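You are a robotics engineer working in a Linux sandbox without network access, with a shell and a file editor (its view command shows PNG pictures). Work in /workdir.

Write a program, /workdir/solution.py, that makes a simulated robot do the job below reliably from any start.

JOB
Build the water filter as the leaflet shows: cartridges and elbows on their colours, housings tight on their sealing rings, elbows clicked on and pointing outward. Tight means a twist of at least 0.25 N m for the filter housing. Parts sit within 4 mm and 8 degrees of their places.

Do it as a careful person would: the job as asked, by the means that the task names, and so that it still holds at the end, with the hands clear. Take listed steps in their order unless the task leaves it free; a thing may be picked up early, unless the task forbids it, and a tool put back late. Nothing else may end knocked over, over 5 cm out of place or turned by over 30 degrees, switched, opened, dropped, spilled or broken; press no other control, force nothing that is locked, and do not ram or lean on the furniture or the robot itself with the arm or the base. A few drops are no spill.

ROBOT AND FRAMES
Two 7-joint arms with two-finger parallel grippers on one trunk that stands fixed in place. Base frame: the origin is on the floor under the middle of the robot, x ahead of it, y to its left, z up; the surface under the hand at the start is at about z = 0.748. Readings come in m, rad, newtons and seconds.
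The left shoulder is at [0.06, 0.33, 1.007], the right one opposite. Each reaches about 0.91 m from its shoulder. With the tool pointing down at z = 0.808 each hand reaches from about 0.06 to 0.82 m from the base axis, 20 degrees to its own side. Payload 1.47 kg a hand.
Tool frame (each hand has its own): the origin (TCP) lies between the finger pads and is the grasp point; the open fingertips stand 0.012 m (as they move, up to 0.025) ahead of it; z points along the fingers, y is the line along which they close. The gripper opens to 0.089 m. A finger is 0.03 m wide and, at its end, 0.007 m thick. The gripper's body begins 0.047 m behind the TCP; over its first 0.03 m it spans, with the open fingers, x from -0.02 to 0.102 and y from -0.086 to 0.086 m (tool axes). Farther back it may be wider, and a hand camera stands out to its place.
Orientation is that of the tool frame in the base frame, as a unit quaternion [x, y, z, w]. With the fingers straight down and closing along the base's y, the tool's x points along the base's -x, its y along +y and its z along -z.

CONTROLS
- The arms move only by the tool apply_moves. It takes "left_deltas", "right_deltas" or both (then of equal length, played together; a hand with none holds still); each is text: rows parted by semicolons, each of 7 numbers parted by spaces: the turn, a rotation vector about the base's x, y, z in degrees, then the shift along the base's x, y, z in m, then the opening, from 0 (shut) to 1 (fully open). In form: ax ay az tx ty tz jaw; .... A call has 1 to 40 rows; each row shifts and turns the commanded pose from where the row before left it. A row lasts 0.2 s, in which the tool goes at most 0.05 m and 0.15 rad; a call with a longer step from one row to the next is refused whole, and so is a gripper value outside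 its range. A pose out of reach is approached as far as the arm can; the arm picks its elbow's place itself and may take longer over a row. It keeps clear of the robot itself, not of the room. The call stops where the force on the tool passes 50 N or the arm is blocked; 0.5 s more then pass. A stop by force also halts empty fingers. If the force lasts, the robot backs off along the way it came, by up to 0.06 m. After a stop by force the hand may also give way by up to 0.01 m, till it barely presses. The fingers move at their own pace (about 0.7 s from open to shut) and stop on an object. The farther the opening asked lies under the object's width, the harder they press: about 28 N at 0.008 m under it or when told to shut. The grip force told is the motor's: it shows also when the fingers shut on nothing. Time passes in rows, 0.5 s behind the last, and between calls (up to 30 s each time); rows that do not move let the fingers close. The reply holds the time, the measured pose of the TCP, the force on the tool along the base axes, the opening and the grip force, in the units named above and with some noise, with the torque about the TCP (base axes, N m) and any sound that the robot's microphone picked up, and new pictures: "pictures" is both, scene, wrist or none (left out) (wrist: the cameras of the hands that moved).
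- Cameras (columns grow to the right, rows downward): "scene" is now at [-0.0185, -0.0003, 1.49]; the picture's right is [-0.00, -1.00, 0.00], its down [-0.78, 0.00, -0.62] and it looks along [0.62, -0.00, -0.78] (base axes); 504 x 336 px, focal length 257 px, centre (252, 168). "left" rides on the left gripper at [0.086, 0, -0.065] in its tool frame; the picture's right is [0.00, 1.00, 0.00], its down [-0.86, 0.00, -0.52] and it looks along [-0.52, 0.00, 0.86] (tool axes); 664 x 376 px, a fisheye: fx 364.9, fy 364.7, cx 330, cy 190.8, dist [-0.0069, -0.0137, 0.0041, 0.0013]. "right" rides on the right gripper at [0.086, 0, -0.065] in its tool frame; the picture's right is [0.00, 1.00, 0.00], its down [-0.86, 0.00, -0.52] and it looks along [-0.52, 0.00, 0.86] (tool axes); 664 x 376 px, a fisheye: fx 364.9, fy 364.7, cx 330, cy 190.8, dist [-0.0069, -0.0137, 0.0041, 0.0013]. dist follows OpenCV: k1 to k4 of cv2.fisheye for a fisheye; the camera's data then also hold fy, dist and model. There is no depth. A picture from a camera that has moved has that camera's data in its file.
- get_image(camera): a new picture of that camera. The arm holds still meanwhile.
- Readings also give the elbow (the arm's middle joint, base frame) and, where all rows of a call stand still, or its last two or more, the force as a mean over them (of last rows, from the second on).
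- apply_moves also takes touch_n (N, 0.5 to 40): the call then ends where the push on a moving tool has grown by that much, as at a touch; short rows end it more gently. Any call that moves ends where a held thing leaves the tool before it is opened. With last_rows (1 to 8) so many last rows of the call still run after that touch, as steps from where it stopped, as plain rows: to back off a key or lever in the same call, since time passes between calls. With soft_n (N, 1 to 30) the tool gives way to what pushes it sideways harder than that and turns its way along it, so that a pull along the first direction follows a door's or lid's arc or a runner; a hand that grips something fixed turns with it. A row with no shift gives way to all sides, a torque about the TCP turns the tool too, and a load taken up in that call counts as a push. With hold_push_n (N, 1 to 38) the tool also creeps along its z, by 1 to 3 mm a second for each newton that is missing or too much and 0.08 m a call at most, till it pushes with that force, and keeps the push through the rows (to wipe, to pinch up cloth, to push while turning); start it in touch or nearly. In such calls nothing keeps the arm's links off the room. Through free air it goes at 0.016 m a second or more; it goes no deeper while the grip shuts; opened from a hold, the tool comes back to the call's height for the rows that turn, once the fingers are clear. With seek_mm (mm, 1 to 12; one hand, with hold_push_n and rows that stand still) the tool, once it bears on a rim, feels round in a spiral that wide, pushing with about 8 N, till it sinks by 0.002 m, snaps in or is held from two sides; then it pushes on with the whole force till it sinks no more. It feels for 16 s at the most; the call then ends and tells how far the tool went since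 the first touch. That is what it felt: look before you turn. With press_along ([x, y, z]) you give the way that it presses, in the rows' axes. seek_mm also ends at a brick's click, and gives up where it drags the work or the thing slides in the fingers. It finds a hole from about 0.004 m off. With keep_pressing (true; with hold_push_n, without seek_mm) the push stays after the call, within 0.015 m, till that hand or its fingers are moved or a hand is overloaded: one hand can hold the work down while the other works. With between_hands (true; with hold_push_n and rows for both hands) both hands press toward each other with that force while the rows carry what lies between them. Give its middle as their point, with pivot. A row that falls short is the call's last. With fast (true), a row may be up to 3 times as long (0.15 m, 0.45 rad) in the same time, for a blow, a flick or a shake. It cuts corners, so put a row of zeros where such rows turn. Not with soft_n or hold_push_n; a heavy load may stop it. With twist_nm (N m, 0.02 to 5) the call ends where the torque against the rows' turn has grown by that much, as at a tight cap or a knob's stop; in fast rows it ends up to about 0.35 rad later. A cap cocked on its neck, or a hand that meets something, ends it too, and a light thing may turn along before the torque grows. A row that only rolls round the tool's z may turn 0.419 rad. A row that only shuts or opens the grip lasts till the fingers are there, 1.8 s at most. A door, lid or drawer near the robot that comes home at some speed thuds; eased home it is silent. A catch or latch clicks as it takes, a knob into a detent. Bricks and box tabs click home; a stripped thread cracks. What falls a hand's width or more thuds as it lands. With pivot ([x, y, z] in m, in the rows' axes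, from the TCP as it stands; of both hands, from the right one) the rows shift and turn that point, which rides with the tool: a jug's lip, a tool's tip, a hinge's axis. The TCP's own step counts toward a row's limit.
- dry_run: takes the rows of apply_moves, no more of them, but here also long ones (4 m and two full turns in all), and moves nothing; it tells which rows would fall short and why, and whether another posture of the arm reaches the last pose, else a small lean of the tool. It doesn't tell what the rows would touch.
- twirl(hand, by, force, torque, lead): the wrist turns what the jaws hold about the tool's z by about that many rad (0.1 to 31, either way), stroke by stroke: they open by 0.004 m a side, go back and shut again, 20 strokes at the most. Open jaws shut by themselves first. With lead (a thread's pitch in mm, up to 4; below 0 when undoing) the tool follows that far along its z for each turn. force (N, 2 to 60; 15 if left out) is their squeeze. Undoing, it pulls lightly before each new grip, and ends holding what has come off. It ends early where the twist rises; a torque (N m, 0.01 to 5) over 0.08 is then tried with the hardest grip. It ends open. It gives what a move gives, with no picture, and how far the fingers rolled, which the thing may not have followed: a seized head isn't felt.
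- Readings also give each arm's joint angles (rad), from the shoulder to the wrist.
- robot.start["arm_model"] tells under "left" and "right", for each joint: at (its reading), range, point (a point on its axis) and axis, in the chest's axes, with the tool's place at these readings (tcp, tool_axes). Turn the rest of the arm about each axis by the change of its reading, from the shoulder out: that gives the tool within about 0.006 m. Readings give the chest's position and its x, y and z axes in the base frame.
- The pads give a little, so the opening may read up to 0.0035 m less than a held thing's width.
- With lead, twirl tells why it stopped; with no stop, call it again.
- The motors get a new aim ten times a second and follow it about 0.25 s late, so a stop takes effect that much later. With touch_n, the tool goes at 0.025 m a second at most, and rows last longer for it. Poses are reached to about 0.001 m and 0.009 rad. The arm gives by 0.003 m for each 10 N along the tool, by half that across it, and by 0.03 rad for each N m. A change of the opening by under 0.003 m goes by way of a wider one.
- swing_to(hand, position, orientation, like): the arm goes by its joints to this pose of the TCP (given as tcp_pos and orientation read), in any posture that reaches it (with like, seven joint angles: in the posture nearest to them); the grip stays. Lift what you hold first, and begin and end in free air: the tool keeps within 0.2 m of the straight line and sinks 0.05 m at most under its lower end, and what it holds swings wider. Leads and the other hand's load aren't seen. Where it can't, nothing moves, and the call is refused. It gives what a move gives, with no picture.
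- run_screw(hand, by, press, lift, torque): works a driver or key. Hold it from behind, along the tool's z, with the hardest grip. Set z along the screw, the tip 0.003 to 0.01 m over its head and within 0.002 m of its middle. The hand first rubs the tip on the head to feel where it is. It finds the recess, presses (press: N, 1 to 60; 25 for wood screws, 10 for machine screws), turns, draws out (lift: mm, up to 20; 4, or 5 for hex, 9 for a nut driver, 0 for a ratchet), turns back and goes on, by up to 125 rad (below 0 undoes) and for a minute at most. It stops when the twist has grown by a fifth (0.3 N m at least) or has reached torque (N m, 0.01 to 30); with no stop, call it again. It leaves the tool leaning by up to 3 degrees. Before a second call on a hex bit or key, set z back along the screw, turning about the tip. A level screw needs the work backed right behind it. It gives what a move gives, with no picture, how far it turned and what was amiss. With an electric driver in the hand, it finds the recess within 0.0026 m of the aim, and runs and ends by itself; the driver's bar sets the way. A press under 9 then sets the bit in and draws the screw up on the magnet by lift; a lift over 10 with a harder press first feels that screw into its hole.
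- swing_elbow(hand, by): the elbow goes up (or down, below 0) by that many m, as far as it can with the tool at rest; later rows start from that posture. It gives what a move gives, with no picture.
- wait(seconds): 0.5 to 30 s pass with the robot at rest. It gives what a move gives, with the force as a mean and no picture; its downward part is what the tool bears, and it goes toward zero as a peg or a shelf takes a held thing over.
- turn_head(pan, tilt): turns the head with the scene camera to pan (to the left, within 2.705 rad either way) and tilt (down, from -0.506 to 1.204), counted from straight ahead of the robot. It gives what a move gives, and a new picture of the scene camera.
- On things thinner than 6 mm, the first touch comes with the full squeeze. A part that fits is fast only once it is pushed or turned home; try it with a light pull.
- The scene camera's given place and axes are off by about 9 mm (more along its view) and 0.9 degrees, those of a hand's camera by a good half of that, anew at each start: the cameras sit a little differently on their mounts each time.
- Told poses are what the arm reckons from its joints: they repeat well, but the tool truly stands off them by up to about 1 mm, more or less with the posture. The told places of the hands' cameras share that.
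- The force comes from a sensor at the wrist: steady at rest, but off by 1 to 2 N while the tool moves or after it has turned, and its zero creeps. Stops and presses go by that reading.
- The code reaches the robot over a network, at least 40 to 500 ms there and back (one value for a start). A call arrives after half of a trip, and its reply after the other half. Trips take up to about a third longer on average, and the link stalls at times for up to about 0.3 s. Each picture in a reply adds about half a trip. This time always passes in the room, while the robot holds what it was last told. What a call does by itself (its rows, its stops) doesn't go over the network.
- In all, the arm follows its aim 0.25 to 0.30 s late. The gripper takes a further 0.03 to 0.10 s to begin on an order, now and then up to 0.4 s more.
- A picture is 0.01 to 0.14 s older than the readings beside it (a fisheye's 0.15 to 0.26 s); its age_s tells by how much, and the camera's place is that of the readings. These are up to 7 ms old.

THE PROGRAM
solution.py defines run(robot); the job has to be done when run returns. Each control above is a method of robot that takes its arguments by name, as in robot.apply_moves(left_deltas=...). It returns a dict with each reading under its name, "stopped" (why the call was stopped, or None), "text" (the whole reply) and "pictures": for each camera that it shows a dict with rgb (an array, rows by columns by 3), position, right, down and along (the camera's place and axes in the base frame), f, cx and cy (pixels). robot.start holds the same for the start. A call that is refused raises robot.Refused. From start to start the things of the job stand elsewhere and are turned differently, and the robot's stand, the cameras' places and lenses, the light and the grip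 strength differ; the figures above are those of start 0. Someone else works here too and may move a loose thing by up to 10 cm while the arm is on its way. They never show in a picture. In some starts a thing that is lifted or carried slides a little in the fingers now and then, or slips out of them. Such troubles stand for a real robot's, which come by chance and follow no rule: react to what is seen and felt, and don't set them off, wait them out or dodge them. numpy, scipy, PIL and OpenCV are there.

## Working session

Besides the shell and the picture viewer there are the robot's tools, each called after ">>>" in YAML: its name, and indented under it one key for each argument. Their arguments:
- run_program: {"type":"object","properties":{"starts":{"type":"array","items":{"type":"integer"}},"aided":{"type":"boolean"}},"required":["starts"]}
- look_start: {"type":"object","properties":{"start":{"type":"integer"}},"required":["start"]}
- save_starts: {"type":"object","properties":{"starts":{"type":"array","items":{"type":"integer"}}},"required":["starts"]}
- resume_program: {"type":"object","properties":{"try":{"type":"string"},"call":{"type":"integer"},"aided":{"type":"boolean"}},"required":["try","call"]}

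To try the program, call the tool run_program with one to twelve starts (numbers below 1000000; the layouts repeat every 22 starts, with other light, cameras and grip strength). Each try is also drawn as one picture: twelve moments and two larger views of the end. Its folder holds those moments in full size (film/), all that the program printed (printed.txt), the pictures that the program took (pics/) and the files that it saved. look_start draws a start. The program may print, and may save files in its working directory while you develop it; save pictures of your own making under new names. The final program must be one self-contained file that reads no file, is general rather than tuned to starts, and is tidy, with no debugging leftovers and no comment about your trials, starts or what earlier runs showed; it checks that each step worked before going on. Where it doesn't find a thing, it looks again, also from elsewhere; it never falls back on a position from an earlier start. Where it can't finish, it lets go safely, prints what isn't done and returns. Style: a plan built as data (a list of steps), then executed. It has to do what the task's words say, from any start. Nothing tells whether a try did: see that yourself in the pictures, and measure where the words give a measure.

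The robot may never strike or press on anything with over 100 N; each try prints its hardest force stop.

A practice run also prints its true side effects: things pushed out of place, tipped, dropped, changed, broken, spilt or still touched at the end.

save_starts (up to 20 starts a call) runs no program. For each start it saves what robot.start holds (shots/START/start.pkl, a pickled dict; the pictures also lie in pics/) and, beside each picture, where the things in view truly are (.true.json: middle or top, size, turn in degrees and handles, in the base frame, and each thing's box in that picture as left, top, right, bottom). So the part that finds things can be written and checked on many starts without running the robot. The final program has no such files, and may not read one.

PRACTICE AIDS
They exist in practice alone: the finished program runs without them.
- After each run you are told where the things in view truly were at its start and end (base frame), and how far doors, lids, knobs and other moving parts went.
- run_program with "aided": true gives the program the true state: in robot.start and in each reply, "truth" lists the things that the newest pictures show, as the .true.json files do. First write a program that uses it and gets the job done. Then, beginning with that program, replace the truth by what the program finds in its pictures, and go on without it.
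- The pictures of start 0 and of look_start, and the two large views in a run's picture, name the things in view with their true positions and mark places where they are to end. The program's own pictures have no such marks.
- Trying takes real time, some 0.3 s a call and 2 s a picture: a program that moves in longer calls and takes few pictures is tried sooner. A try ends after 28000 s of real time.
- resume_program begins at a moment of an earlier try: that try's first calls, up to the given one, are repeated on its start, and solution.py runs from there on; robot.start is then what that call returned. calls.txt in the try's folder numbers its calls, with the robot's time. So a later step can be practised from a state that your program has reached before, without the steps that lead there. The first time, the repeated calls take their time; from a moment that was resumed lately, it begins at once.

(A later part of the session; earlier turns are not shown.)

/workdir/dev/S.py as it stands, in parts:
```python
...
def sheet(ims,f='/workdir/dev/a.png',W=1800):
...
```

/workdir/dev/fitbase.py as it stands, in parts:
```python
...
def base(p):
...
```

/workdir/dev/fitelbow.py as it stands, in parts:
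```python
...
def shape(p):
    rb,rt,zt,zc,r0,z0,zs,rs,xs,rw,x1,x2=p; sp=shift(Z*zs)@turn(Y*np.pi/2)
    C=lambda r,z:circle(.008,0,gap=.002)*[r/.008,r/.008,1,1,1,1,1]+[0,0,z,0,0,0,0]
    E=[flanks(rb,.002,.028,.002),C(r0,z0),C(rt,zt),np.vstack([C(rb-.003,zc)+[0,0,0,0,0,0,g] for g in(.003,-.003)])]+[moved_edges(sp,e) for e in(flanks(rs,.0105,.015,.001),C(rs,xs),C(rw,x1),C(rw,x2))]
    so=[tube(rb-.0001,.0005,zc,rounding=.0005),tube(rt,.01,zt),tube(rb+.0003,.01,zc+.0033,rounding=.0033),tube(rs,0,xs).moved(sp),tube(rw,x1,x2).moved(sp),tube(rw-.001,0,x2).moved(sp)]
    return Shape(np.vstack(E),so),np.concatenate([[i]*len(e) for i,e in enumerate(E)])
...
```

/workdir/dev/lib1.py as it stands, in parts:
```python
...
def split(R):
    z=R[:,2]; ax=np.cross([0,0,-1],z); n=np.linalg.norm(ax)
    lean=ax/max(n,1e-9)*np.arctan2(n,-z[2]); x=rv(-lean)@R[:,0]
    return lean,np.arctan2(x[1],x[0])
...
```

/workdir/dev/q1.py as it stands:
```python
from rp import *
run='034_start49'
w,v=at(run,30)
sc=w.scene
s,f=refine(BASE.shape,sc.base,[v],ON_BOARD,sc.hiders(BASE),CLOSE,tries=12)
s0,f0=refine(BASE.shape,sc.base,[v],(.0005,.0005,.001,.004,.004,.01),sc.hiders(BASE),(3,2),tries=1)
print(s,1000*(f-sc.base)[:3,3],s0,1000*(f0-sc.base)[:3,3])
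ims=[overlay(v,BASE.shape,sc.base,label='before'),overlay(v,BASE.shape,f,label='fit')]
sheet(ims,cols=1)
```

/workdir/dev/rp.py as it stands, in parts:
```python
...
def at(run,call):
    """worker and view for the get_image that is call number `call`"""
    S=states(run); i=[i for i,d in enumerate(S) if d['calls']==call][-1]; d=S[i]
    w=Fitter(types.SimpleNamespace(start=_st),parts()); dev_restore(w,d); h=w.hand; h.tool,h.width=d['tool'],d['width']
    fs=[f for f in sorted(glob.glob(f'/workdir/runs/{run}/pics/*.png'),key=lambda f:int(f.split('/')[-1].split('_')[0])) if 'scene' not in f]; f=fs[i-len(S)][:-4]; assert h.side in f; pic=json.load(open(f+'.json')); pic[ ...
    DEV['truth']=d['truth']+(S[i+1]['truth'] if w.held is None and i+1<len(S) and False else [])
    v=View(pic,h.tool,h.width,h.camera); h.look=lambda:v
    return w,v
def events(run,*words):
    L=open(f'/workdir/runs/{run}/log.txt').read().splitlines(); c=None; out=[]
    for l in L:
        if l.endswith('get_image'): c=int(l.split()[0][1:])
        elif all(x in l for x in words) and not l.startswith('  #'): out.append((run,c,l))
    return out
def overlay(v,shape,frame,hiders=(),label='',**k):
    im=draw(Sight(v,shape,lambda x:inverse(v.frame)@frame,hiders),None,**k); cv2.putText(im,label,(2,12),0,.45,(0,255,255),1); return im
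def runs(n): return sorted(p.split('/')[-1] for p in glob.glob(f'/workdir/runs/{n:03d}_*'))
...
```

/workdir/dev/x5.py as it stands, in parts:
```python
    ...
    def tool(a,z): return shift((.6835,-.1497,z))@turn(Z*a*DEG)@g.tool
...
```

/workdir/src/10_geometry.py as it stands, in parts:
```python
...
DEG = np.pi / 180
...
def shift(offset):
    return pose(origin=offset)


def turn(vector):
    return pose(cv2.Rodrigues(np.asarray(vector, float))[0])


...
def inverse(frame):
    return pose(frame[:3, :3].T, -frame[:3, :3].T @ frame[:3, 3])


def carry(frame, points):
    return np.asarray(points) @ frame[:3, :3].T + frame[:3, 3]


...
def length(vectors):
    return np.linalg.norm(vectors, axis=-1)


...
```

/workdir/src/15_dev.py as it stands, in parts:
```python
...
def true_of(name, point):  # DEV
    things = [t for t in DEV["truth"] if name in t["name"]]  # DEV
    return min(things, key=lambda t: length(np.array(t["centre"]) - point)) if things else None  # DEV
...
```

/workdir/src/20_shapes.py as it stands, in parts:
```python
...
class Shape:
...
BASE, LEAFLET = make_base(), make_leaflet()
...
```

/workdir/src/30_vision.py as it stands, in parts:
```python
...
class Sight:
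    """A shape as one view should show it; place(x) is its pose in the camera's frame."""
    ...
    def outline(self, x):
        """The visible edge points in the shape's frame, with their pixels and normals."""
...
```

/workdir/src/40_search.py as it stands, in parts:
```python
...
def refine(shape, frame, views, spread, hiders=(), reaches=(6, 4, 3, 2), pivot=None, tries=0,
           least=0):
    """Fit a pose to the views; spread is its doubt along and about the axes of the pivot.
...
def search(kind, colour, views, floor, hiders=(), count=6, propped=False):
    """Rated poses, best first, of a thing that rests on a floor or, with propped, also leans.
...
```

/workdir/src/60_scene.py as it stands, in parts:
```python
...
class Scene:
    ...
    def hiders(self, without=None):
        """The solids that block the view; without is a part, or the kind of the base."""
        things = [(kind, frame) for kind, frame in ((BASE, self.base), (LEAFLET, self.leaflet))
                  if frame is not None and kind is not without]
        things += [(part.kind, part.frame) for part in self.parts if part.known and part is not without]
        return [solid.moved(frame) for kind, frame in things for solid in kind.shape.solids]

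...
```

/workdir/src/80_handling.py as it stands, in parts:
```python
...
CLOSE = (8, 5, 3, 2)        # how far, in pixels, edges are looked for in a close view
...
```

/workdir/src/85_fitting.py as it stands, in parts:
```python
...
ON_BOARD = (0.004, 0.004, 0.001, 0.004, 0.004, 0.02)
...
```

```bash
cd /workdir; cat src/20_shapes.py src/40_search.py
```

```text
# ---------------------------------------------------------------------------
# The things of the job: their outlines, bodies and colours
# ---------------------------------------------------------------------------

@dataclass
class Shape:
    edges: np.ndarray
    solids: list


def fingertip(width):
    """How far the fingertips stand ahead of the TCP: the fingers swing on links."""
    return np.sqrt(0.055 ** 2 - (width / 2 - 0.009) ** 2) - 0.030


def finger_solids(width):
    pad, tip = width / 2, fingertip(width)
    pieces = [(0.016, 0, 0.007, 0.018, 0), (0.016, 0, 0.0115, 0.042, 0.016),
              (0.018, 0.003, 0.021, 0.056, 0.038), (0.018, 0.012, 0.036, 0.07, 0.048)]
    return [box((-half, half), (side * (pad + inner), side * (pad + outer)),
                (tip - back, tip - front))
            for side in (1, -1) for half, inner, outer, back, front in pieces]


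def finger_outline(width):
    corner = np.array([0, width / 2, fingertip(width)])
    spans = np.array([[(-11, 0.55, -1.7), (11, 0.55, -1.7)], [(-14.25, 0, -6), (-14.25, 0, -32)],
                      [(15, 2.5, -2.6), (15, 6, -2.6)], [(16, 6.95, -4), (16, 6.95, -14)],
                      [(9.65, 12.7, -19), (9.65, 12.7, -34)]]) / 1000
    return Shape(np.vstack([line(*((corner + span) * (1, side, 1)), gap=gap / 1000)
                            for span, gap in zip(spans, (1, 1, 0.3, 1, 1))
                            for side in (1, -1)]), [])


@dataclass(eq=False)
class Kind:
    """A kind of thing. A part's frame has its origin at the lower end and z along its axis."""
    name: str
    shape: Shape
    core: np.ndarray     # points that show the thing's colour from any side
    rests: list          # the ways it can rest: a pose on a floor at z = 0 and the turns to try
    radius: float = 0
    height: float = 0
    round: bool = True
    seen: float = 0.45   # the least rating at which it counts as seen

    def mismatch(self, first, second):
        """How far the thing's outline in one pose strays from that in another."""
        places = self.shape.edges[:, :3]
        return length(carry(first, places[::5])[:, None] - carry(second, places)).min(1).max()


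def turns(step, start=0, end=360):
    return np.arange(start, end, step) * DEG


def lying(radius, roll=0):
    return shift(Z * radius) @ turn(Y * np.pi / 2) @ turn(Z * roll)


def upside_down(height):
    return shift(Z * height) @ turn(Y * np.pi)


def rectangle(half_x, half_y, gap=0.003, girth=0.0):
    corners = np.array([(1, 1, 0), (1, -1, 0), (-1, -1, 0), (-1, 1, 0)]) * (half_x, half_y, 0)
    sides = zip(corners, np.roll(corners, -1, axis=0))
    return np.vstack([line(start + 0.004 * unit(end - start), end - 0.004 * unit(end - start),
                           -girth, gap) for start, end in sides])


# The base's frame lies in the middle of its top face, with x from the red end to the blue one.
NECKS = {"white": shift((-0.088, 0.0119, 0)), "black": shift((0, 0.0119, 0)),
         "blue": shift((0.088, 0.0119, 0))}
SPIGOTS = {"red": shift((-0.148, -0.0181, 0)) @ turn(Z * np.pi),
           "blue": shift((0.148, -0.0181, 0))}
WHITE_SPOTS = np.array([(x, y, 0) for x in (-0.13, -0.044, 0.044, 0.13) for y in (-0.015, 0.04)])
TOP_SPOTS = np.array([(x, y, 0) for x in np.linspace(-0.147, 0.147, 11)
                      for y in (-0.04, -0.018, 0.012, 0.04)])
BASE_HEIGHT, BOARD_HEIGHT, RAIL_HEIGHT = 0.036, 0.012, 0.008


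def make_base():
    """The base is picked out by its blue label."""
    edges = [moved_edges(shift(-Z * depth), rectangle(0.1622, 0.0525, gap, girth))
             for depth, gap, girth in ((0.002, 0.005, 0.002), (BASE_HEIGHT - 0.002, 0.008, -0.002))]
    solids = [box((-0.163, 0.163), (-0.053, 0.053), (-BASE_HEIGHT, 0))]
    for colour, neck in NECKS.items():
        edges.append(moved_edges(neck, circle(0.0203, 0.0175), circle(0.0059, 0.0236)))
        solids += [tube(0.0245, 0, 0.017, 0.021).moved(neck), tube(0.0055, 0, 0.023).moved(neck)]
        if colour != "white":
            edges.append(moved_edges(neck @ shift((0, -0.051, 0.0015)), rectangle(0.0368, 0.0075)))
    for spigot in SPIGOTS.values():
        edges.append(moved_edges(spigot, circle(0.011, 0.002)))
        solids.append(tube(0.0055, 0, 0.016).moved(spigot))
    core = np.array([(x, y, 0) for x in (0.058, 0.078, 0.098, 0.118) for y in (-0.034, -0.044)])
    return Kind("base", Shape(np.vstack(edges), solids), core, [(shift(Z * BASE_HEIGHT), turns(4))])


def make_leaflet():
    half, foot, ridge = 0.21, 0.099, np.array([0.049, 0, 0.265])
    edges = [line((-foot, -half, 0), (-foot, half, 0), gap=0.008)]
    edges += [line((-foot, y, 0), ridge + Y * y, gap=0.008) for y in (half, -half)]
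    solids = [box((0.03 - foot, foot - 0.02), (0.002 - half, half - 0.002), (0, 0.05))]
    for side in (-1, 1):
        rise = ridge - X * side * foot
        solids.append(box((-side * 0.001, -side * 0.02), (-half, half), (0, length(rise)))
                      .moved(shift(X * side * foot) @ turn(Y * np.arctan2(rise[0], rise[2]))))
    core = 0.15 * ridge - 0.85 * foot * X + np.outer(np.linspace(-0.2, 0.2, 21), Y)
    return Kind("leaflet", Shape(np.vstack(edges), solids), core, [(pose(), turns(2, -24, 25))])


def torus(radius, height, girth, gap=0.003):
    return np.vstack([circle(radius, height, side * girth, gap) for side in (1, -1)])


def make_elbow():
    spout = shift(Z * 0.0245) @ turn(Y * np.pi / 2)
    edges = [flanks(0.0098, 0.002, 0.028, 0.002), circle(0.0096, 0.0006, gap=0.002),
             circle(0.006, 0.0003, gap=0.002), circle(0.007, 0.0334, gap=0.002),
             torus(0.0068, 0.0287, 0.003),
             moved_edges(spout, flanks(0.0069, 0.0105, 0.015, 0.001), circle(0.0069, 0.0165),
                         circle(0.0064, 0.0189, gap=0.002), circle(0.0064, 0.0211, gap=0.0015))]
    solids = [tube(0.0097, 0.0005, 0.0287), tube(0.0101, 0.01, 0.032, rounding=0.0033),
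              tube(0.007, 0.01, 0.0334), tube(0.0069, 0, 0.0165).moved(spout),
              tube(0.0054, 0, 0.02).moved(spout), tube(0.0064, 0.0189, 0.0211).moved(spout)]
    core = np.array([(0, 0, 0.006), (0, 0, 0.016), (0, 0, 0.026), (0.011, 0, 0.025)])
    rests = [(rest, turns(20)) for rest in (pose(), upside_down(0.033), lying(0.01, 80 * DEG),
                                            lying(0.01, -80 * DEG))]
    return Kind("elbow", Shape(np.vstack(edges), solids), core, rests, 0.01, 0.033,
                round=False, seen=0.48)


def make_ring():
    shape = Shape(torus(0.0272, 0.00225, 0.00225), [tube(0.0287, 0.0008, 0.0037, 0.0257)])
    return Kind("ring", shape, circle(0.0272, 0.00225, gap=0.008)[:, :3],
                [(shift(Z * RAIL_HEIGHT), [0]), (pose(), [0])], 0.0295, 0.0045, seen=0.58)


def make_cartridge():
    edges = [flanks(0.0175, 0.004, 0.076)]
    edges += [circle(radius, z) for radius in (0.0178, 0.0065) for z in (0.0005, 0.0795)]
    return Kind("cartridge", Shape(np.vstack(edges), [tube(0.0175, 0.0005, 0.0795)]),
                np.outer(np.linspace(0.012, 0.068, 5), Z),
                [(pose(), [0]), (lying(0.018), turns(10, end=180))], 0.018, 0.08, seen=0.58)


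def make_housing():
    edges = [circle(0.029, 0.0003), circle(0.0256, 0.0003, gap=0.005), circle(0.0296, 0.0142),
             circle(0.0249, 0.0142), flanks(0.0294, 0.002, 0.012), flanks(0.0281, 0.02, 0.07, 0.005),
             circle(0.0288, 0.0746), flanks(0.0294, 0.076, 0.09), torus(0.0214, 0.0906, 0.008),
             circle(0.0251, 0.0993)]
    solids = [tube(0.0292, 0.0003, 0.0142, 0.0253), tube(0.029, 0.0746, 0.091),
              tube(0.0294, 0.076, 0.0986, rounding=0.008), tube(0.025, 0.09, 0.0993)]
    core = np.vstack([circle(0.016, 0.087, gap=1)[::2, :3], circle(0.026, 0.008, gap=1)[1::3, :3]])
    return Kind("housing", Shape(np.vstack(edges), solids), core,
                [(pose(), [0]), (lying(0.0295), turns(10)), (upside_down(0.099), [0])],
                0.0295, 0.099, seen=0.5)


RACK = [(x, -0.095, RAIL_HEIGHT) for x in (-0.09, 0, 0.09)]     # each ring's place on two rails
BOARD = Shape(rectangle(0.33, 0.15, 0.008),
              [box((-0.329, 0.329), (-0.149, 0.149), (-BOARD_HEIGHT, 0))]
              + [box((x - 0.0025, x + 0.0025), (-0.034, 0.034), (-RAIL_HEIGHT, 0)).moved(shift(slot))
                 for slot in RACK for x in (-0.02, 0.02)])
BASE, LEAFLET = make_base(), make_leaflet()
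ELBOW, RING, CARTRIDGE, HOUSING = make_elbow(), make_ring(), make_cartridge(), make_housing()


def either_way(kind, frame, like):
    """A cartridge is the same from both ends: of its two poses, the one that points like another."""
    reverse = kind is CARTRIDGE and frame[:3, 2] @ like[:3, 2] < 0
    return frame @ upside_down(kind.height) if reverse else frame


# ---------------------------------------------------------------------------
# Finding things in the pictures
# ---------------------------------------------------------------------------

CELL = 0.004


def grid(xs, ys, step=CELL):
    x, y = np.meshgrid(np.arange(xs[0], xs[1] + 1e-9, step), np.arange(ys[0], ys[1] + 1e-9, step),
                       indexing="ij")
    return np.stack([x, y, 0 * x], axis=-1)


def colour_share(colour, views, points, hiders=()):
    """How well the views that show the points agree that they have the colour."""
    total, count = 0, 1e-6
    for view in views:
        pixels = view.project(points)
        shown = view.shows(points, hiders) if hiders else sample(view.open, pixels) > 0.9
        total, count = total + shown * view.likeness(colour, pixels), count + shown
    return total / count


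def unexplained(colour, views, points, known):
    """Like colour_share, but a view has no say where a known solid may give it that colour."""
    total, count = 0, 0.2
    for view in views:
        pixels = view.project(points)
        shown = sample(view.open, pixels) > 0.9
        likeness = shown * view.likeness(colour, pixels)
        for solid in known:
            asked = shown & (likeness > 0.1)
            shown[asked] = ~solid.in_line(view.eye, points[asked])
        total, count = total + shown * likeness, count + shown
    return total / count


def shade_of(views, points, hiders):
    """The logarithm of how bright the points look, compared with white."""
    near = nearest_views(views, points[-1], hiders) or views
    return np.log(np.quantile([sample(view.image, view.project(points)) / view.white
                               for view in near], 0.7))


def patch(colour, views, points):
    """The corners of the rectangle round the largest patch of a colour on a level grid."""
    labels, _ = ndimage.label(ndimage.binary_opening(colour_share(colour, views, points) > 0.5,
                                                     iterations=2))
    if not labels.any():
        return None
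    largest = points[labels == np.bincount(labels[labels > 0]).argmax()]
    corners = cv2.boxPoints(cv2.minAreaRect(largest[:, :2].astype(np.float32)))
    return np.column_stack([corners, largest[:4, 2]])


def slab(corners, thickness):
    """The solid under a level rectangle; its x lies along the longer side."""
    short, long = sorted(np.diff(corners[:3], axis=0), key=length)
    frame = shift(corners.mean(0) - Z * thickness / 2) @ turn(Z * heading(long))
    return Solid(frame, np.array([length(long), length(short), thickness]) / 2)


def blobs(strength, core, count):
    """The cells of a map where a thing with these core points, turned any way, may be."""
    radii = length(core[:, :2] - core[:, :2].mean(0)) / CELL
    size = int(radii.max()) + 3
    distances = np.hypot(*np.mgrid[-size:size + 1, -size:size + 1])
    bands = [np.exp(-(distances - radius) ** 2 / 2) for radius in radii]
    response = cv2.filter2D(strength, -1, np.mean([band / band.sum() for band in bands], axis=0),
                            borderType=cv2.BORDER_CONSTANT)
    response -= 0.9 * cv2.GaussianBlur(response, (0, 0), size + 5)
    peaks = (response == ndimage.maximum_filter(response, size + 3)) & (response > 0.04)
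    return [tuple(cell) for cell in np.argwhere(peaks)[np.argsort(-response[peaks])[:count]]]


def best_shift(kind, colour, frame, views, shifts, hiders):
    """The rating and pose of the shift that has the right colour and the most edges near."""
    share = colour_share(colour, views, carry(frame, kind.core) + shifts[:, None]).mean(1)
    if share.max() < 0.1:
        return 0, frame
    likely = share >= 0.7 * share.max()
    shape, shifts = kind.shape, shifts[likely]
    total, count = np.zeros(len(shifts)), 15
    for view in views:
        seen = inverse(view.frame) @ frame
        points, _, normals = Sight(view, shape, lambda _: seen, hiders).outline(None)
        every = len(shape.edges) // 70 + 1
        slants = np.round(heading(normals[::every].T) / np.pi * SLANTS).astype(int) % SLANTS
        pixels = view.project(carry(frame, points[::every]) + shifts[:, None]).round().astype(int)
        pixels = np.clip(pixels, 0, np.array(view.open.shape[::-1]) - 1)
        total += view.edges_near[slants, pixels[..., 1], pixels[..., 0]].sum(1)
        count += len(slants)
    total *= np.sqrt(share[likely])
    return total.max() / count, shift(shifts[total.argmax()]) @ frame


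def refine(shape, frame, views, spread, hiders=(), reaches=(6, 4, 3, 2), pivot=None, tries=0,
           least=0):
    """Fit a pose to the views; spread is its doubt along and about the axes of the pivot.

    With tries, the fit is also begun from that many scattered poses, and again round the best."""
    pivot = shift(carry(frame, shape.edges[:, :3].mean(0))) if pivot is None else pivot
    rest = inverse(pivot) @ frame
    sights = [Sight(view, shape, lambda x, seen=inverse(view.frame) @ pivot: seen @ nudge(x) @ rest,
                    hiders) for view in views]
    least = max(least, 0.9 * sum(len(sight.outline(np.zeros(6))[0]) for sight in sights))
    x, score = align(sights, spread, reaches, least=least)
    scatter = np.random.default_rng(0).normal(size=(tries, 6)) * spread
    for offsets in (scatter * np.linspace(0.3, 1.8, tries)[:, None], 0.3 * scatter[::4]):
        fits = [(x, score)] + [align(sights, spread, reaches, x + offset, least) for offset in offsets]
        x, score = max(fits, key=lambda fit: fit[1] - 0.025 * np.hypot(1.5, length(fit[0] / spread)))
    return score, pivot @ nudge(x) @ rest


RESTING = (0.01, 0.01, 0.001, 0.015, 0.015, 0.3)
PROPPED = (0.006, 0.006, 0.008, 0.2, 0.2, 0.3)


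def rate(kind, colour, frame, views, hiders, spread=RESTING, **options):
    """Refine a pose, and rate it from 0 to 1 by its outline and, if one is given, its colour."""
    if kind is ELBOW and abs(frame[2, 2]) < 0.5:    # lying, it may have rolled about its axis
        options["pivot"] = shift(carry(frame, Z * kind.height / 2)) @ turn(Z * heading(frame[:3, 2]))
        spread = np.maximum(spread, (0, 0, 0, 0.25, 0, 0))
    score, frame = refine(kind.shape, frame, views, spread, hiders, **options)
    if colour is None:
        return score, frame
    core = carry(frame, kind.core)
    shown = np.any([view.shows(core, hiders) for view in views], axis=0).sum()
    shares = np.sort(colour_share(colour, views, core, hiders))[-max(shown, len(core) // 3):]
    return score * min(1, 0.2 + np.median(shares) * 1.2), frame


def search(kind, colour, views, floor, hiders=(), count=6, propped=False):
    """Rated poses, best first, of a thing that rests on a floor or, with propped, also leans.

    The floor is a grid of points, tried where it shows the colour, or a list, tried in full."""
    reach = 0.01 + 0.3 * length(kind.shape.edges[:, :3] - kind.core.mean(0)).max()
    shifts = grid((-reach, reach), (-reach, reach)).reshape(-1, 3)
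    guesses = []
    for rest, angles in kind.rests:
        core = carry(rest, kind.core)
        centre, rise, spots = core.mean(0), Z * np.quantile(core[:, 2], 0.75), floor
        if floor.ndim == 3:
            strength = unexplained(colour, views, floor + rise, hiders) ** 2 * (floor[..., 2] > 0)
            spots = [floor[cell] for cell in blobs(strength, core, count)]
        for spot in spots:
            near = nearest_views(views, spot + rise, hiders)
            frames = [shift(spot) @ turn(Z * angle) @ shift(centre * (-1, -1, 0)) @ rest
                      for angle in angles]
            tried = [best_shift(kind, colour, frame, near[:2], shifts, hiders)
                     for frame in frames if near]
            guesses += [(*guess, near) for guess in best_first(tried)[:2] if guess[0] > 0]
    options = {"spread": PROPPED, "tries": 40} if propped else {}
    return best_first(rate(kind, colour, frame, near, hiders, least=len(kind.shape.edges) / 2, **options)
                      for _, frame, near in best_first(guesses)[:2 * count])


def nearest_views(views, point, hiders, count=3):
    showing = [view for view in views if view.shows(point[None], hiders)[0]]
    return sorted(showing, key=lambda view: length(view.eye - point))[:count]


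def best_first(rated):
    return sorted(rated, key=lambda item: -item[0])
```

```bash
cd /workdir/dev; export OMP_NUM_THREADS=1 OPENBLAS_NUM_THREADS=1; sed -i 's/sheet(ims,cols=1)/sheet(ims)/; s/label=.before./sc=2,label="before"/; s/label=.fit./sc=2,label="fit"/' q1.py; python q1.py
```

```text
0.6585484822042242 [ 0.2  2.8 -1. ] 0.6562056207147376 [-0.1 -0.4  0. ]
```

View /workdir/dev/a.png

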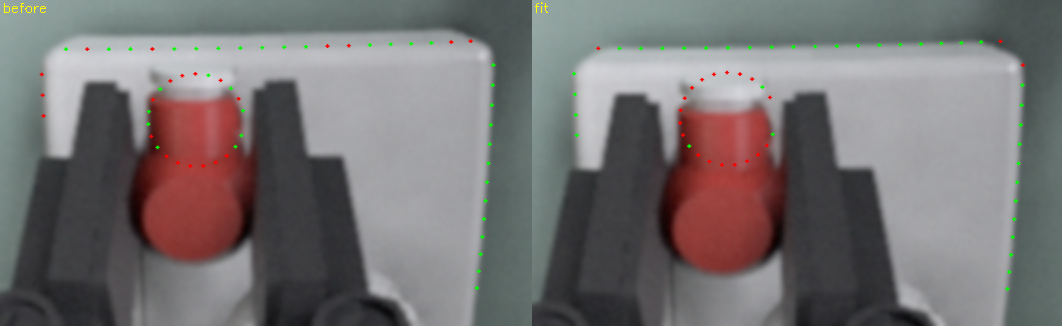

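```bash
cd /workdir/dev; export OMP_NUM_THREADS=1 OPENBLAS_NUM_THREADS=1; sed -n 1,166p ../src/10_geometry.py; cat > q1.py <<'E'
from rp import *
np.set_printoptions(precision=4)
for run,c in (('034_start49',30),('034_start49',32),('034_start49',43)):
    w,v=at(run,c)
    sc=w.scene
    print(carry(inverse(sc.base),v.eye))
    s=Sight(v,BASE.shape,lambda x:inverse(v.frame)@sc.base)
    p,_,_=s.outline(None)
    print(p[p[:,0]<-.16][::4])
E
python q1.py
```

```text
import contextlib
import copy
import functools
import itertools
from dataclasses import dataclass, field, replace

import cv2
import numpy as np
from scipy import ndimage
from scipy.optimize import linear_sum_assignment
from scipy.spatial.transform import Rotation

# ---------------------------------------------------------------------------
# Geometry: a pose is a 4 x 4 matrix, lengths are in m and angles in rad
# ---------------------------------------------------------------------------

X, Y, Z = np.eye(3)
DEG = np.pi / 180


def pose(axes=None, origin=(0, 0, 0)):
    result = np.eye(4)
    if axes is not None:
        result[:3, :3] = axes
    result[:3, 3] = origin
    return result


def shift(offset):
    return pose(origin=offset)


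def turn(vector):
    return pose(cv2.Rodrigues(np.asarray(vector, float))[0])


def turn_about(point, vector):
    return shift(point) @ turn(vector) @ shift(-np.asarray(point))


def nudge(six):
    """The pose given by three shifts and a rotation vector."""
    return shift(six[:3]) @ turn(six[3:])


def inverse(frame):
    return pose(frame[:3, :3].T, -frame[:3, :3].T @ frame[:3, 3])


def carry(frame, points):
    return np.asarray(points) @ frame[:3, :3].T + frame[:3, 3]


def turn_between(start, end):
    return Rotation.from_matrix(end[:3, :3] @ start[:3, :3].T).as_rotvec()


def blend(start, end, share):
    """The pose that share of the way from start to end."""
    return (shift(share * (end - start)[:3, 3])
            @ turn_about(start[:3, 3], share * turn_between(start, end)) @ start)


def apart(first, second):
    """How far two poses differ, with a turn counted at an arm of 0.1 m."""
    return max(length(first[:3, 3] - second[:3, 3]), 0.1 * length(turn_between(first, second)))


def length(vectors):
    return np.linalg.norm(vectors, axis=-1)


def unit(vectors):
    return vectors / np.maximum(length(vectors), 1e-12)[..., None]


def wrap(angle):
    return (angle + np.pi) % (2 * np.pi) - np.pi


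def heading(vector):
    return np.arctan2(vector[1], vector[0])


def levelled(frame, height):
    """The upright pose at that height that heads the way the given one does."""
    return shift((*frame[:2, 3], height)) @ turn(Z * heading(frame[:3, 0]))


def angle_between(first, second):
    return np.arccos(np.clip(unit(first) @ unit(second), -1, 1))


@dataclass
class Solid:
    """A box of three half sizes, or a tube of a middle radius, half wall and half height."""
    frame: np.ndarray
    half: tuple
    radius: float = None
    rounding: float = 0.0

    @property
    def size(self):
        return length(np.array(self.half)) + (self.radius or 0)

    def distance(self, points):
        local = (points - self.frame[:3, 3]) @ self.frame[:3, :3]
        x, y, z = local[..., 0], local[..., 1], local[..., 2]
        spans = (x, y, z) if self.radius is None else (np.hypot(x, y) - self.radius, z)
        over = np.array([np.abs(span) - half + self.rounding
                         for span, half in zip(spans, self.half)])
        return (np.sqrt((np.maximum(over, 0) ** 2).sum(0)) + np.minimum(over.max(0), 0)
                - self.rounding)

    def in_line(self, eye, points):
        """Whether the rays from the eye through the points meet the box round this solid."""
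        start = carry(inverse(self.frame), eye)
        rays = (points - eye) @ self.frame[:3, :3] + 1e-9
        half = self.half if self.radius is None else (*[self.radius + self.half[0]] * 2, self.half[1])
        middle, span = -start / rays, half / np.abs(rays)
        return np.maximum((middle - span).max(-1), 0) < (middle + span).min(-1)

    def moved(self, frame):
        return Solid(frame @ self.frame, self.half, self.radius, self.rounding)


def box(xs, ys, zs):
    spans = np.array([xs, ys, zs], float)
    return Solid(shift(spans.mean(1)), np.abs(spans[:, 1] - spans[:, 0]) / 2)


def tube(outer, low, high, inner=None, rounding=0.0):
    inner = -outer if inner is None else inner
    return Solid(shift(Z * (low + high) / 2), ((outer - inner) / 2, (high - low) / 2),
                 (outer + inner) / 2, rounding)


def distance_to(solids, points):
    return np.min([solid.distance(points) for solid in solids], axis=0)


# An edge is an array with a row for each of its points: place, direction and girth.
# With a girth, the point stands for one side of the outline of a rod that thick.

def line(start, end, girth=0.0, gap=0.003):
    start, end = np.array(start, float), np.array(end, float)
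    count = max(2, int(length(end - start) / gap) + 1)
    return np.column_stack([np.linspace(start, end, count),
                            np.tile(unit(end - start), (count, 1)), np.full(count, girth)])


def circle(radius, height, girth=0.0, gap=0.003):
    angles = np.linspace(0, 2 * np.pi, max(12, int(2 * np.pi * radius / gap)), endpoint=False)
    cos, sin, one = np.cos(angles), np.sin(angles), np.ones(len(angles))
    return np.column_stack([radius * cos, radius * sin, height * one, -sin, cos, 0 * one,
                            girth * one])


def flanks(radius, low, high, gap=0.003):
    return np.vstack([line(Z * low, Z * high, side * radius, gap) for side in (1, -1)])


def moved_edges(frame, *edges):
    rows = np.vstack(edges)
    return np.column_stack([carry(frame, rows[:, :3]), rows[:, 3:6] @ frame[:3, :3].T,
                            rows[:, 6]])
[-0.1873 -0.0149  0.1656]
[[-0.1642 -0.0485 -0.0023]
 [-0.1642 -0.0281 -0.0023]
 [-0.1642 -0.0077 -0.0023]
 [-0.1642  0.0128 -0.0023]
 [-0.1642  0.0332 -0.0023]]
[-0.1874 -0.017   0.1524]
[[-0.1642 -0.0485 -0.0023]
 [-0.1642 -0.0281 -0.0023]
 [-0.1642 -0.0077 -0.0023]
 [-0.1642  0.0128 -0.0023]
 [-0.1642  0.0332 -0.0023]]
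[-0.1831 -0.0146  0.1827]
[[-0.1642 -0.0485 -0.0022]
 [-0.1642 -0.0281 -0.0022]
 [-0.1642 -0.0077 -0.0022]
 [-0.1642  0.0128 -0.0022]
 [-0.1642  0.0332 -0.0022]]
```

```bash
cd /workdir/dev; cat t_base.py | head -40; cat ../src/15_dev.py; ls ../runs | grep -c 031
```

```text
from rp import *
import re,multiprocessing as mp
def one(run):
    out=[]
    for _,c,l in events(run,'sight base','TRUE'):
        m=re.search(r'\] \[([^\]]*)\] (\S+)$',l); t=np.array([float(x) for x in m.group(1).split(',')])+Z*.006
        w,v=at(run,c); sc=w.scene
        if w.held: w.held.frame=w.hand.tool@w.in_hand
        prior=shift(np.r_[np.random.default_rng(c).normal(size=2)*.001,0]+(t-sc.base[:3,3])*(1,1,0))@sc.base
        fits=[refine(BASE.shape,prior,[v],ON_BOARD,sc.hiders(BASE),r,tries=12) for r in (CLOSE,CLOSE[2:])]
        out.append((run,c,[(s,1000*length((f[:3,3]-t)[:2])) for s,f in fits]))
    return out
with mp.Pool(2) as p: R=sum(p.map(one,runs(31)),[])
A=np.array([r[2] for r in R]); print(len(A))
best=np.where(A[:,1,0]>A[:,0,0],A[:,1,1],A[:,0,1])
for n,e in (('wide',A[:,0,1]),('short',A[:,1,1]),('best',best)): print(n,np.quantile(e,[.5,.9,.99,1]).round(2),(e>2).sum())
for r,b in zip(R,best):
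    if b>2 or r[2][0][1]>2: print(r[0],r[1],np.round(r[2],2).tolist())


import pickle, base64, time  # DEV
DEV = {"calls": 0, "truth": [], "t": 0, "pics": 0}  # DEV
def log(*items):  # DEV
    text = " ".join(np.array2string(i, precision=4 if np.abs(i).max(initial=0) < 1.2 else 1, suppress_small=True, max_line_width=200) if isinstance(i, np.ndarray) else f"{i:.4g}" if isinstance(i, (float, np.floating)) else str(i) for i in items)  # DEV
    print(text, file=None if globals().get("OFFLINE") else open("log.txt", "a"))  # DEV
def true_of(name, point):  # DEV
    things = [t for t in DEV["truth"] if name in t["name"]]  # DEV
    return min(things, key=lambda t: length(np.array(t["centre"]) - point)) if things else None  # DEV
def truth_error(part, frame):  # DEV
    point = carry(frame, (0.0036 * (part.kind.name == "elbow"), 0, part.kind.height / 2))  # DEV
    t = true_of(part.kind.name, point)  # DEV
    return "" if t is None else f"TRUE err {np.round(1000 * (point - t['centre']), 1)} at {t['centre']} tilt {t['tilt']}/{angle_between(frame[:3, 2], Z) / DEG:.1f} yaw {t['yaw']}"  # DEV
def dev_watch(point):  # DEV
    t = DEV.get("watch") and true_of(DEV["watch"], np.array(point))  # DEV
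    return f"T{t['centre']} {t['tilt']}/{t['yaw']:.0f}" if t else ""  # DEV
class Spy:  # DEV
    def __init__(self, robot):  # DEV
        self._robot, self.start, self.Refused = robot, robot.start, robot.Refused  # DEV
    def __getattr__(self, name):  # DEV
        def call(**kw):  # DEV
            r = getattr(self._robot, name)(**kw)  # DEV
            DEV["calls"] += 1  # DEV
            if "truth" in r: DEV["truth"] = r["truth"]  # DEV
            h = "left" if "left_deltas" in kw else "right" if "right_deltas" in kw else kw.get("hand")  # DEV
            if h and "t" in r:  # DEV
                DEV["t"] = r["t"]  # DEV
                ex = {k: v for k, v in r.items() if not (k.startswith(("left_", "right_", "chest", "head", "stopped")) or k in ("t", "text", "pictures", "truth") or "joints allow" in k)}  # DEV
                ex.update({k: v for k, v in r.items() if k.startswith(h) and k[len(h) + 1:] not in ("tcp_pos", "orientation", "contact_force", "moment", "width", "grasp_force", "joint angles", "elbow") and "joints allow" not in k and "mean" not in k})  # DEV
                log(f"  #{DEV['calls']} t{r['t']:.0f} {h[0]} n{kw.get(h + '_deltas', '').count(';') + 1}", {k: v for k, v in kw.items() if "deltas" not in k} or "", "p", r[h + "_tcp_pos"], "F", r[h + "_contact_force"], "M", r[h + "_moment"], "w", r[h + "_width"], r[h + "_grasp_force"], "ez", round(r[h + "_elbow"][2], 2), "J" + ",".join(f"{j:.1f}" for j in r[h + "_joint angles"]), (r["stopped"] or "").split("; the commanded")[0], ex or "", dev_watch(r[h + "_tcp_pos"]))  # DEV
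            else:  # DEV
                log(f"  #{DEV['calls']} {name}")  # DEV
            return r  # DEV
        return call  # DEV
def dev_state(w):  # DEV
    s = w.scene  # DEV
    return dict(base=s.base, board=s.board, leaflet=s.leaflet, table=s.table and (s.table.frame, s.table.half), parts=[(p.frame, p.known, p.seat) for p in s.parts], cams=[(h.camera.mount, h.camera.white, h.opening) for h in w.hands], hand=w.hands.index(w.hand), held=w.held and s.parts.index(w.held), in_hand=w.in_hand, tool=w.hand.tool, width=w.hand.width, truth=DEV["truth"], step=DEV.get("step"), calls=DEV["calls"])  # DEV
def dev_save(w):  # DEV
    if not globals().get("OFFLINE"): pickle.dump(dev_state(w), open("states.pkl", "ab"))  # DEV
def dev_restore(w, d):  # DEV
    s = w.scene  # DEV
    s.base, s.board, s.leaflet, s.table = d["base"], d["board"], d["leaflet"], d["table"] and Solid(*d["table"])  # DEV
    s.base_known = True  # DEV
    for p, v in zip(s.parts, d["parts"]): p.frame, p.known, p.seat = v  # DEV
    for h, v in zip(w.hands, d["cams"]): h.camera.mount, h.camera.white, h.opening = v  # DEV
    w.hand, w.held, w.in_hand, DEV["calls"] = w.hands[d["hand"]], None if d["held"] is None else s.parts[d["held"]], d["in_hand"], d["calls"]  # DEV
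10
```

```bash
cd /workdir/dev; export OMP_NUM_THREADS=1 OPENBLAS_NUM_THREADS=1; cat > t_base2.py <<'E'
from rp import *
import re,multiprocessing as mp
E=BASE.shape.edges
low=E[:,2]<-0.03
def variant(girth,dz=0,inset=0):
    e=E.copy(); e[low,6]=-girth; e[low,2]+=dz
    return Shape(e,BASE.shape.solids)
V={'old':BASE.shape,'fixed':variant(0.002)}
def one(run):
    out=[]
    for _,c,l in events(run,'sight base','TRUE'):
        m=re.search(r'\] \[([^\]]*)\] (\S+)$',l); t=np.array([float(x) for x in m.group(1).split(',')])+Z*.006
        w,v=at(run,c); sc=w.scene
        if w.held: w.held.frame=w.hand.tool@w.in_hand
        prior=shift(np.r_[np.random.default_rng(c).normal(size=2)*.001,0]+(t-sc.base[:3,3])*(1,1,0))@sc.base
        fits=[refine(s,prior,[v],ON_BOARD,sc.hiders(BASE),CLOSE,tries=12) for s in V.values()]
        out.append((run,c,[(s,1000*length((f[:3,3]-t)[:2]),1000*(f[2,3]-t[2])) for s,f in fits]))
    return out
with mp.Pool(2) as p: R=sum(p.map(one,runs(31)+runs(34),1),[])
A=np.array([r[2] for r in R]); print(len(A))
for k,n in enumerate(V): e=A[:,k,1]; print(n,np.quantile(e,[.5,.9,.99,1]).round(2).tolist(),(e>2).sum(),'score',np.quantile(A[:,k,0],[0,.01,.1,.5]).round(2).tolist(),'z',np.quantile(A[:,k,2],[.01,.5,.99]).round(2).tolist())
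for r in R:
    if max(x[1] for x in r[2])>2.3: print(r[0],r[1],np.round(r[2],2).tolist())
E
time python t_base2.py | head -60
```

```text
905
old [0.76, 1.59, 3.49, 6.04] 63 score [0.51, 0.6, 0.71, 0.82] z [-1.75, -0.0, 2.52]
fixed [0.76, 1.58, 3.32, 4.19] 52 score [0.51, 0.6, 0.69, 0.8] z [-1.74, -0.03, 2.31]
031_start36 102 [[0.89, 2.97, -0.22], [0.82, 0.93, -0.07]]
031_start36 792 [[0.81, 2.45, 1.11], [0.78, 2.45, 1.11]]
031_start37 32 [[0.78, 2.63, -0.28], [0.76, 2.63, -0.15]]
031_start37 44 [[0.84, 2.95, -0.6], [0.85, 0.73, -0.56]]
031_start37 58 [[0.87, 3.04, -0.02], [0.75, 0.99, 0.08]]
031_start37 191 [[0.62, 3.27, 3.33], [0.63, 0.14, -0.35]]
031_start38 229 [[0.88, 2.47, -1.45], [0.79, 2.47, -1.47]]
031_start38 249 [[0.88, 3.04, -0.7], [0.86, 3.27, -0.17]]
031_start38 252 [[0.85, 2.9, -1.17], [0.71, 3.12, -0.71]]
031_start38 259 [[0.79, 3.33, -1.3], [0.71, 3.2, -1.23]]
031_start38 297 [[0.84, 2.96, -1.13], [0.84, 2.92, -1.14]]
031_start38 329 [[0.79, 3.28, -1.12], [0.81, 3.53, -0.89]]
031_start38 367 [[0.9, 3.06, -0.94], [0.88, 3.18, -0.61]]
031_start38 369 [[0.87, 3.5, -2.2], [0.85, 3.58, -2.19]]
031_start40 76 [[0.74, 2.84, -0.42], [0.65, 2.0, -0.55]]
031_start40 78 [[0.86, 0.59, 0.07], [0.63, 2.61, -0.17]]
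031_start40 259 [[0.83, 2.31, -0.21], [0.79, 2.18, -0.17]]
031_start40 313 [[0.73, 3.13, 2.74], [0.61, 0.45, -0.1]]
031_start41 334 [[0.66, 0.96, -0.9], [0.63, 4.1, -0.89]]
031_start41 394 [[0.81, 1.55, -0.45], [0.69, 3.44, -1.28]]
031_start42 76 [[0.87, 0.24, 0.82], [0.8, 2.86, 0.67]]
031_start42 78 [[0.86, 0.13, 0.76], [0.82, 3.08, 0.5]]
031_start42 89 [[0.9, 0.56, 0.85], [0.85, 2.94, -0.03]]
031_start43 35 [[0.73, 2.47, -0.38], [0.65, 1.99, -0.38]]
031_start43 45 [[0.8, 2.54, -0.28], [0.79, 2.27, -0.5]]
031_start43 48 [[0.81, 2.51, -0.51], [0.78, 2.06, -0.3]]
031_start43 263 [[0.73, 3.19, 1.85], [0.68, 3.32, 1.54]]
031_start44 46 [[0.72, 3.63, -0.52], [0.93, 0.71, -0.14]]
031_start44 348 [[0.82, 2.51, 0.22], [0.82, 2.51, 0.22]]
031_start45 55 [[0.64, 0.64, -0.59], [0.62, 2.79, -0.63]]
031_start45 57 [[0.59, 0.91, -0.44], [0.6, 3.16, -0.51]]
031_start45 68 [[0.74, 0.67, -0.33], [0.64, 2.43, -1.18]]
031_start45 243 [[0.79, 2.3, 0.12], [0.76, 2.22, 0.1]]
031_start45 825 [[0.79, 2.45, -0.22], [0.68, 2.02, -0.53]]
034_start48 434 [[0.78, 3.93, -0.56], [0.78, 3.77, -0.51]]
034_start49 30 [[0.78, 3.1, -1.04], [0.91, 0.53, -0.69]]
034_start49 43 [[0.72, 3.13, -0.21], [0.93, 0.08, -0.04]]
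034_start49 95 [[0.68, 0.41, -0.8], [0.58, 2.87, -1.06]]
034_start49 97 [[0.55, 3.57, -1.4], [0.57, 2.98, -1.27]]
034_start49 105 [[0.61, 2.23, -1.38], [0.54, 3.51, -0.98]]
034_start49 219 [[0.6, 2.68, 0.2], [0.63, 0.44, -0.27]]
034_start49 297 [[0.62, 2.84, 2.6], [0.66, 2.02, -0.48]]
034_start49 364 [[0.61, 2.53, -0.51], [0.64, 0.77, -0.91]]
034_start49 419 [[0.78, 0.11, -0.71], [0.75, 2.58, -1.67]]
034_start51 63 [[0.85, 2.89, -1.48], [0.8, 2.09, -1.3]]
034_start51 366 [[0.74, 3.03, -1.75], [0.74, 1.6, -1.62]]
034_start52 68 [[0.73, 0.09, -0.86], [0.66, 3.22, -1.31]]
034_start52 76 [[0.66, 5.68, -1.06], [0.66, 3.44, -1.17]]
034_start52 163 [[0.6, 3.18, -0.91], [0.59, 3.0, -0.99]]
034_start52 170 [[0.55, 4.26, 0.48], [0.55, 4.19, 0.44]]
034_start52 215 [[0.64, 2.13, 3.53], [0.58, 2.39, 2.58]]
034_start52 263 [[0.68, 2.48, 2.64], [0.63, 2.06, 1.7]]
034_start52 378 [[0.85, 2.31, 0.96], [0.83, 2.4, 0.98]]
034_start53 227 [[0.72, 4.04, 3.53], [0.71, 0.65, -0.59]]
034_start54 112 [[0.81, 0.33, -0.33], [0.73, 3.17, -0.81]]
034_start55 388 [[0.84, 0.8, -0.28], [0.82, 2.41, -1.47]]
034_start56 207 [[0.79, 2.62, 0.99], [0.7, 2.85, 1.18]]
real	8m8.357s
user	15m24.396s
sys	0m1.307s
```

```bash
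cd /workdir/dev; export OMP_NUM_THREADS=1 OPENBLAS_NUM_THREADS=1; cat > q1.py <<'E'
from rp import *
import re
E=BASE.shape.edges; low=E[:,2]<-0.03
e=E.copy(); e[low,6]=-0.002; FX=Shape(e,BASE.shape.solids)
ims=[]
for run,c in (('031_start42',76),('034_start54',112),('034_start49',419),('034_start52',76),('034_start48',434),('034_start52',170)):
    l=[x[2] for x in events(run,'sight base','TRUE') if x[1]==c][0]
    m=re.search(r'\] \[([^\]]*)\] (\S+)$',l); t=np.array([float(x) for x in m.group(1).split(',')])+Z*.006
    w,v=at(run,c); sc=w.scene
    if w.held: w.held.frame=w.hand.tool@w.in_hand
    true=shift(t)@turn(Z*float(m.group(2))*DEG)
    s,f=refine(FX,true,[v],ON_BOARD,sc.hiders(BASE),CLOSE,tries=12)
    print(run,c,(1000*carry(inverse(true),v.eye)).round(),s,(1000*(inverse(true)@f)[:3,3]).round(1), true_of('base',t)['size'])
    ims+=[overlay(v,FX,true,sc.hiders(BASE),sc=1.5,label=f'true {c}'),overlay(v,FX,f,sc.hiders(BASE),sc=1.5,label='fit')]
sheet(ims,W=1900)
E
python q1.py
```

```text
031_start42 76 [232. -18. 138.] 0.7983235467931322 [ 0.  -0.   0.7] [0.33, 0.11, 0.06]
034_start54 112 [233. -12. 122.] 0.7577078784021679 [ 0.2  0.3 -0.3] [0.33, 0.11, 0.06]
034_start49 419 [237. -23. 163.] 0.7450850340731885 [-2.6 -0.1 -1.7] [0.33, 0.11, 0.06]
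034_start52 76 [238. -18. 108.] 0.6949610311315284 [ 0.4  0.6 -0.9] [0.33, 0.11, 0.06]
034_start48 434 [247. -17. 140.] 0.7816489626346927 [-3.6  1.1 -0.5] [0.33, 0.11, 0.06]
034_start52 170 [ 13. -45.  90.] 0.5674332026769182 [5.3 1.6 1. ] [0.33, 0.11, 0.06]
```

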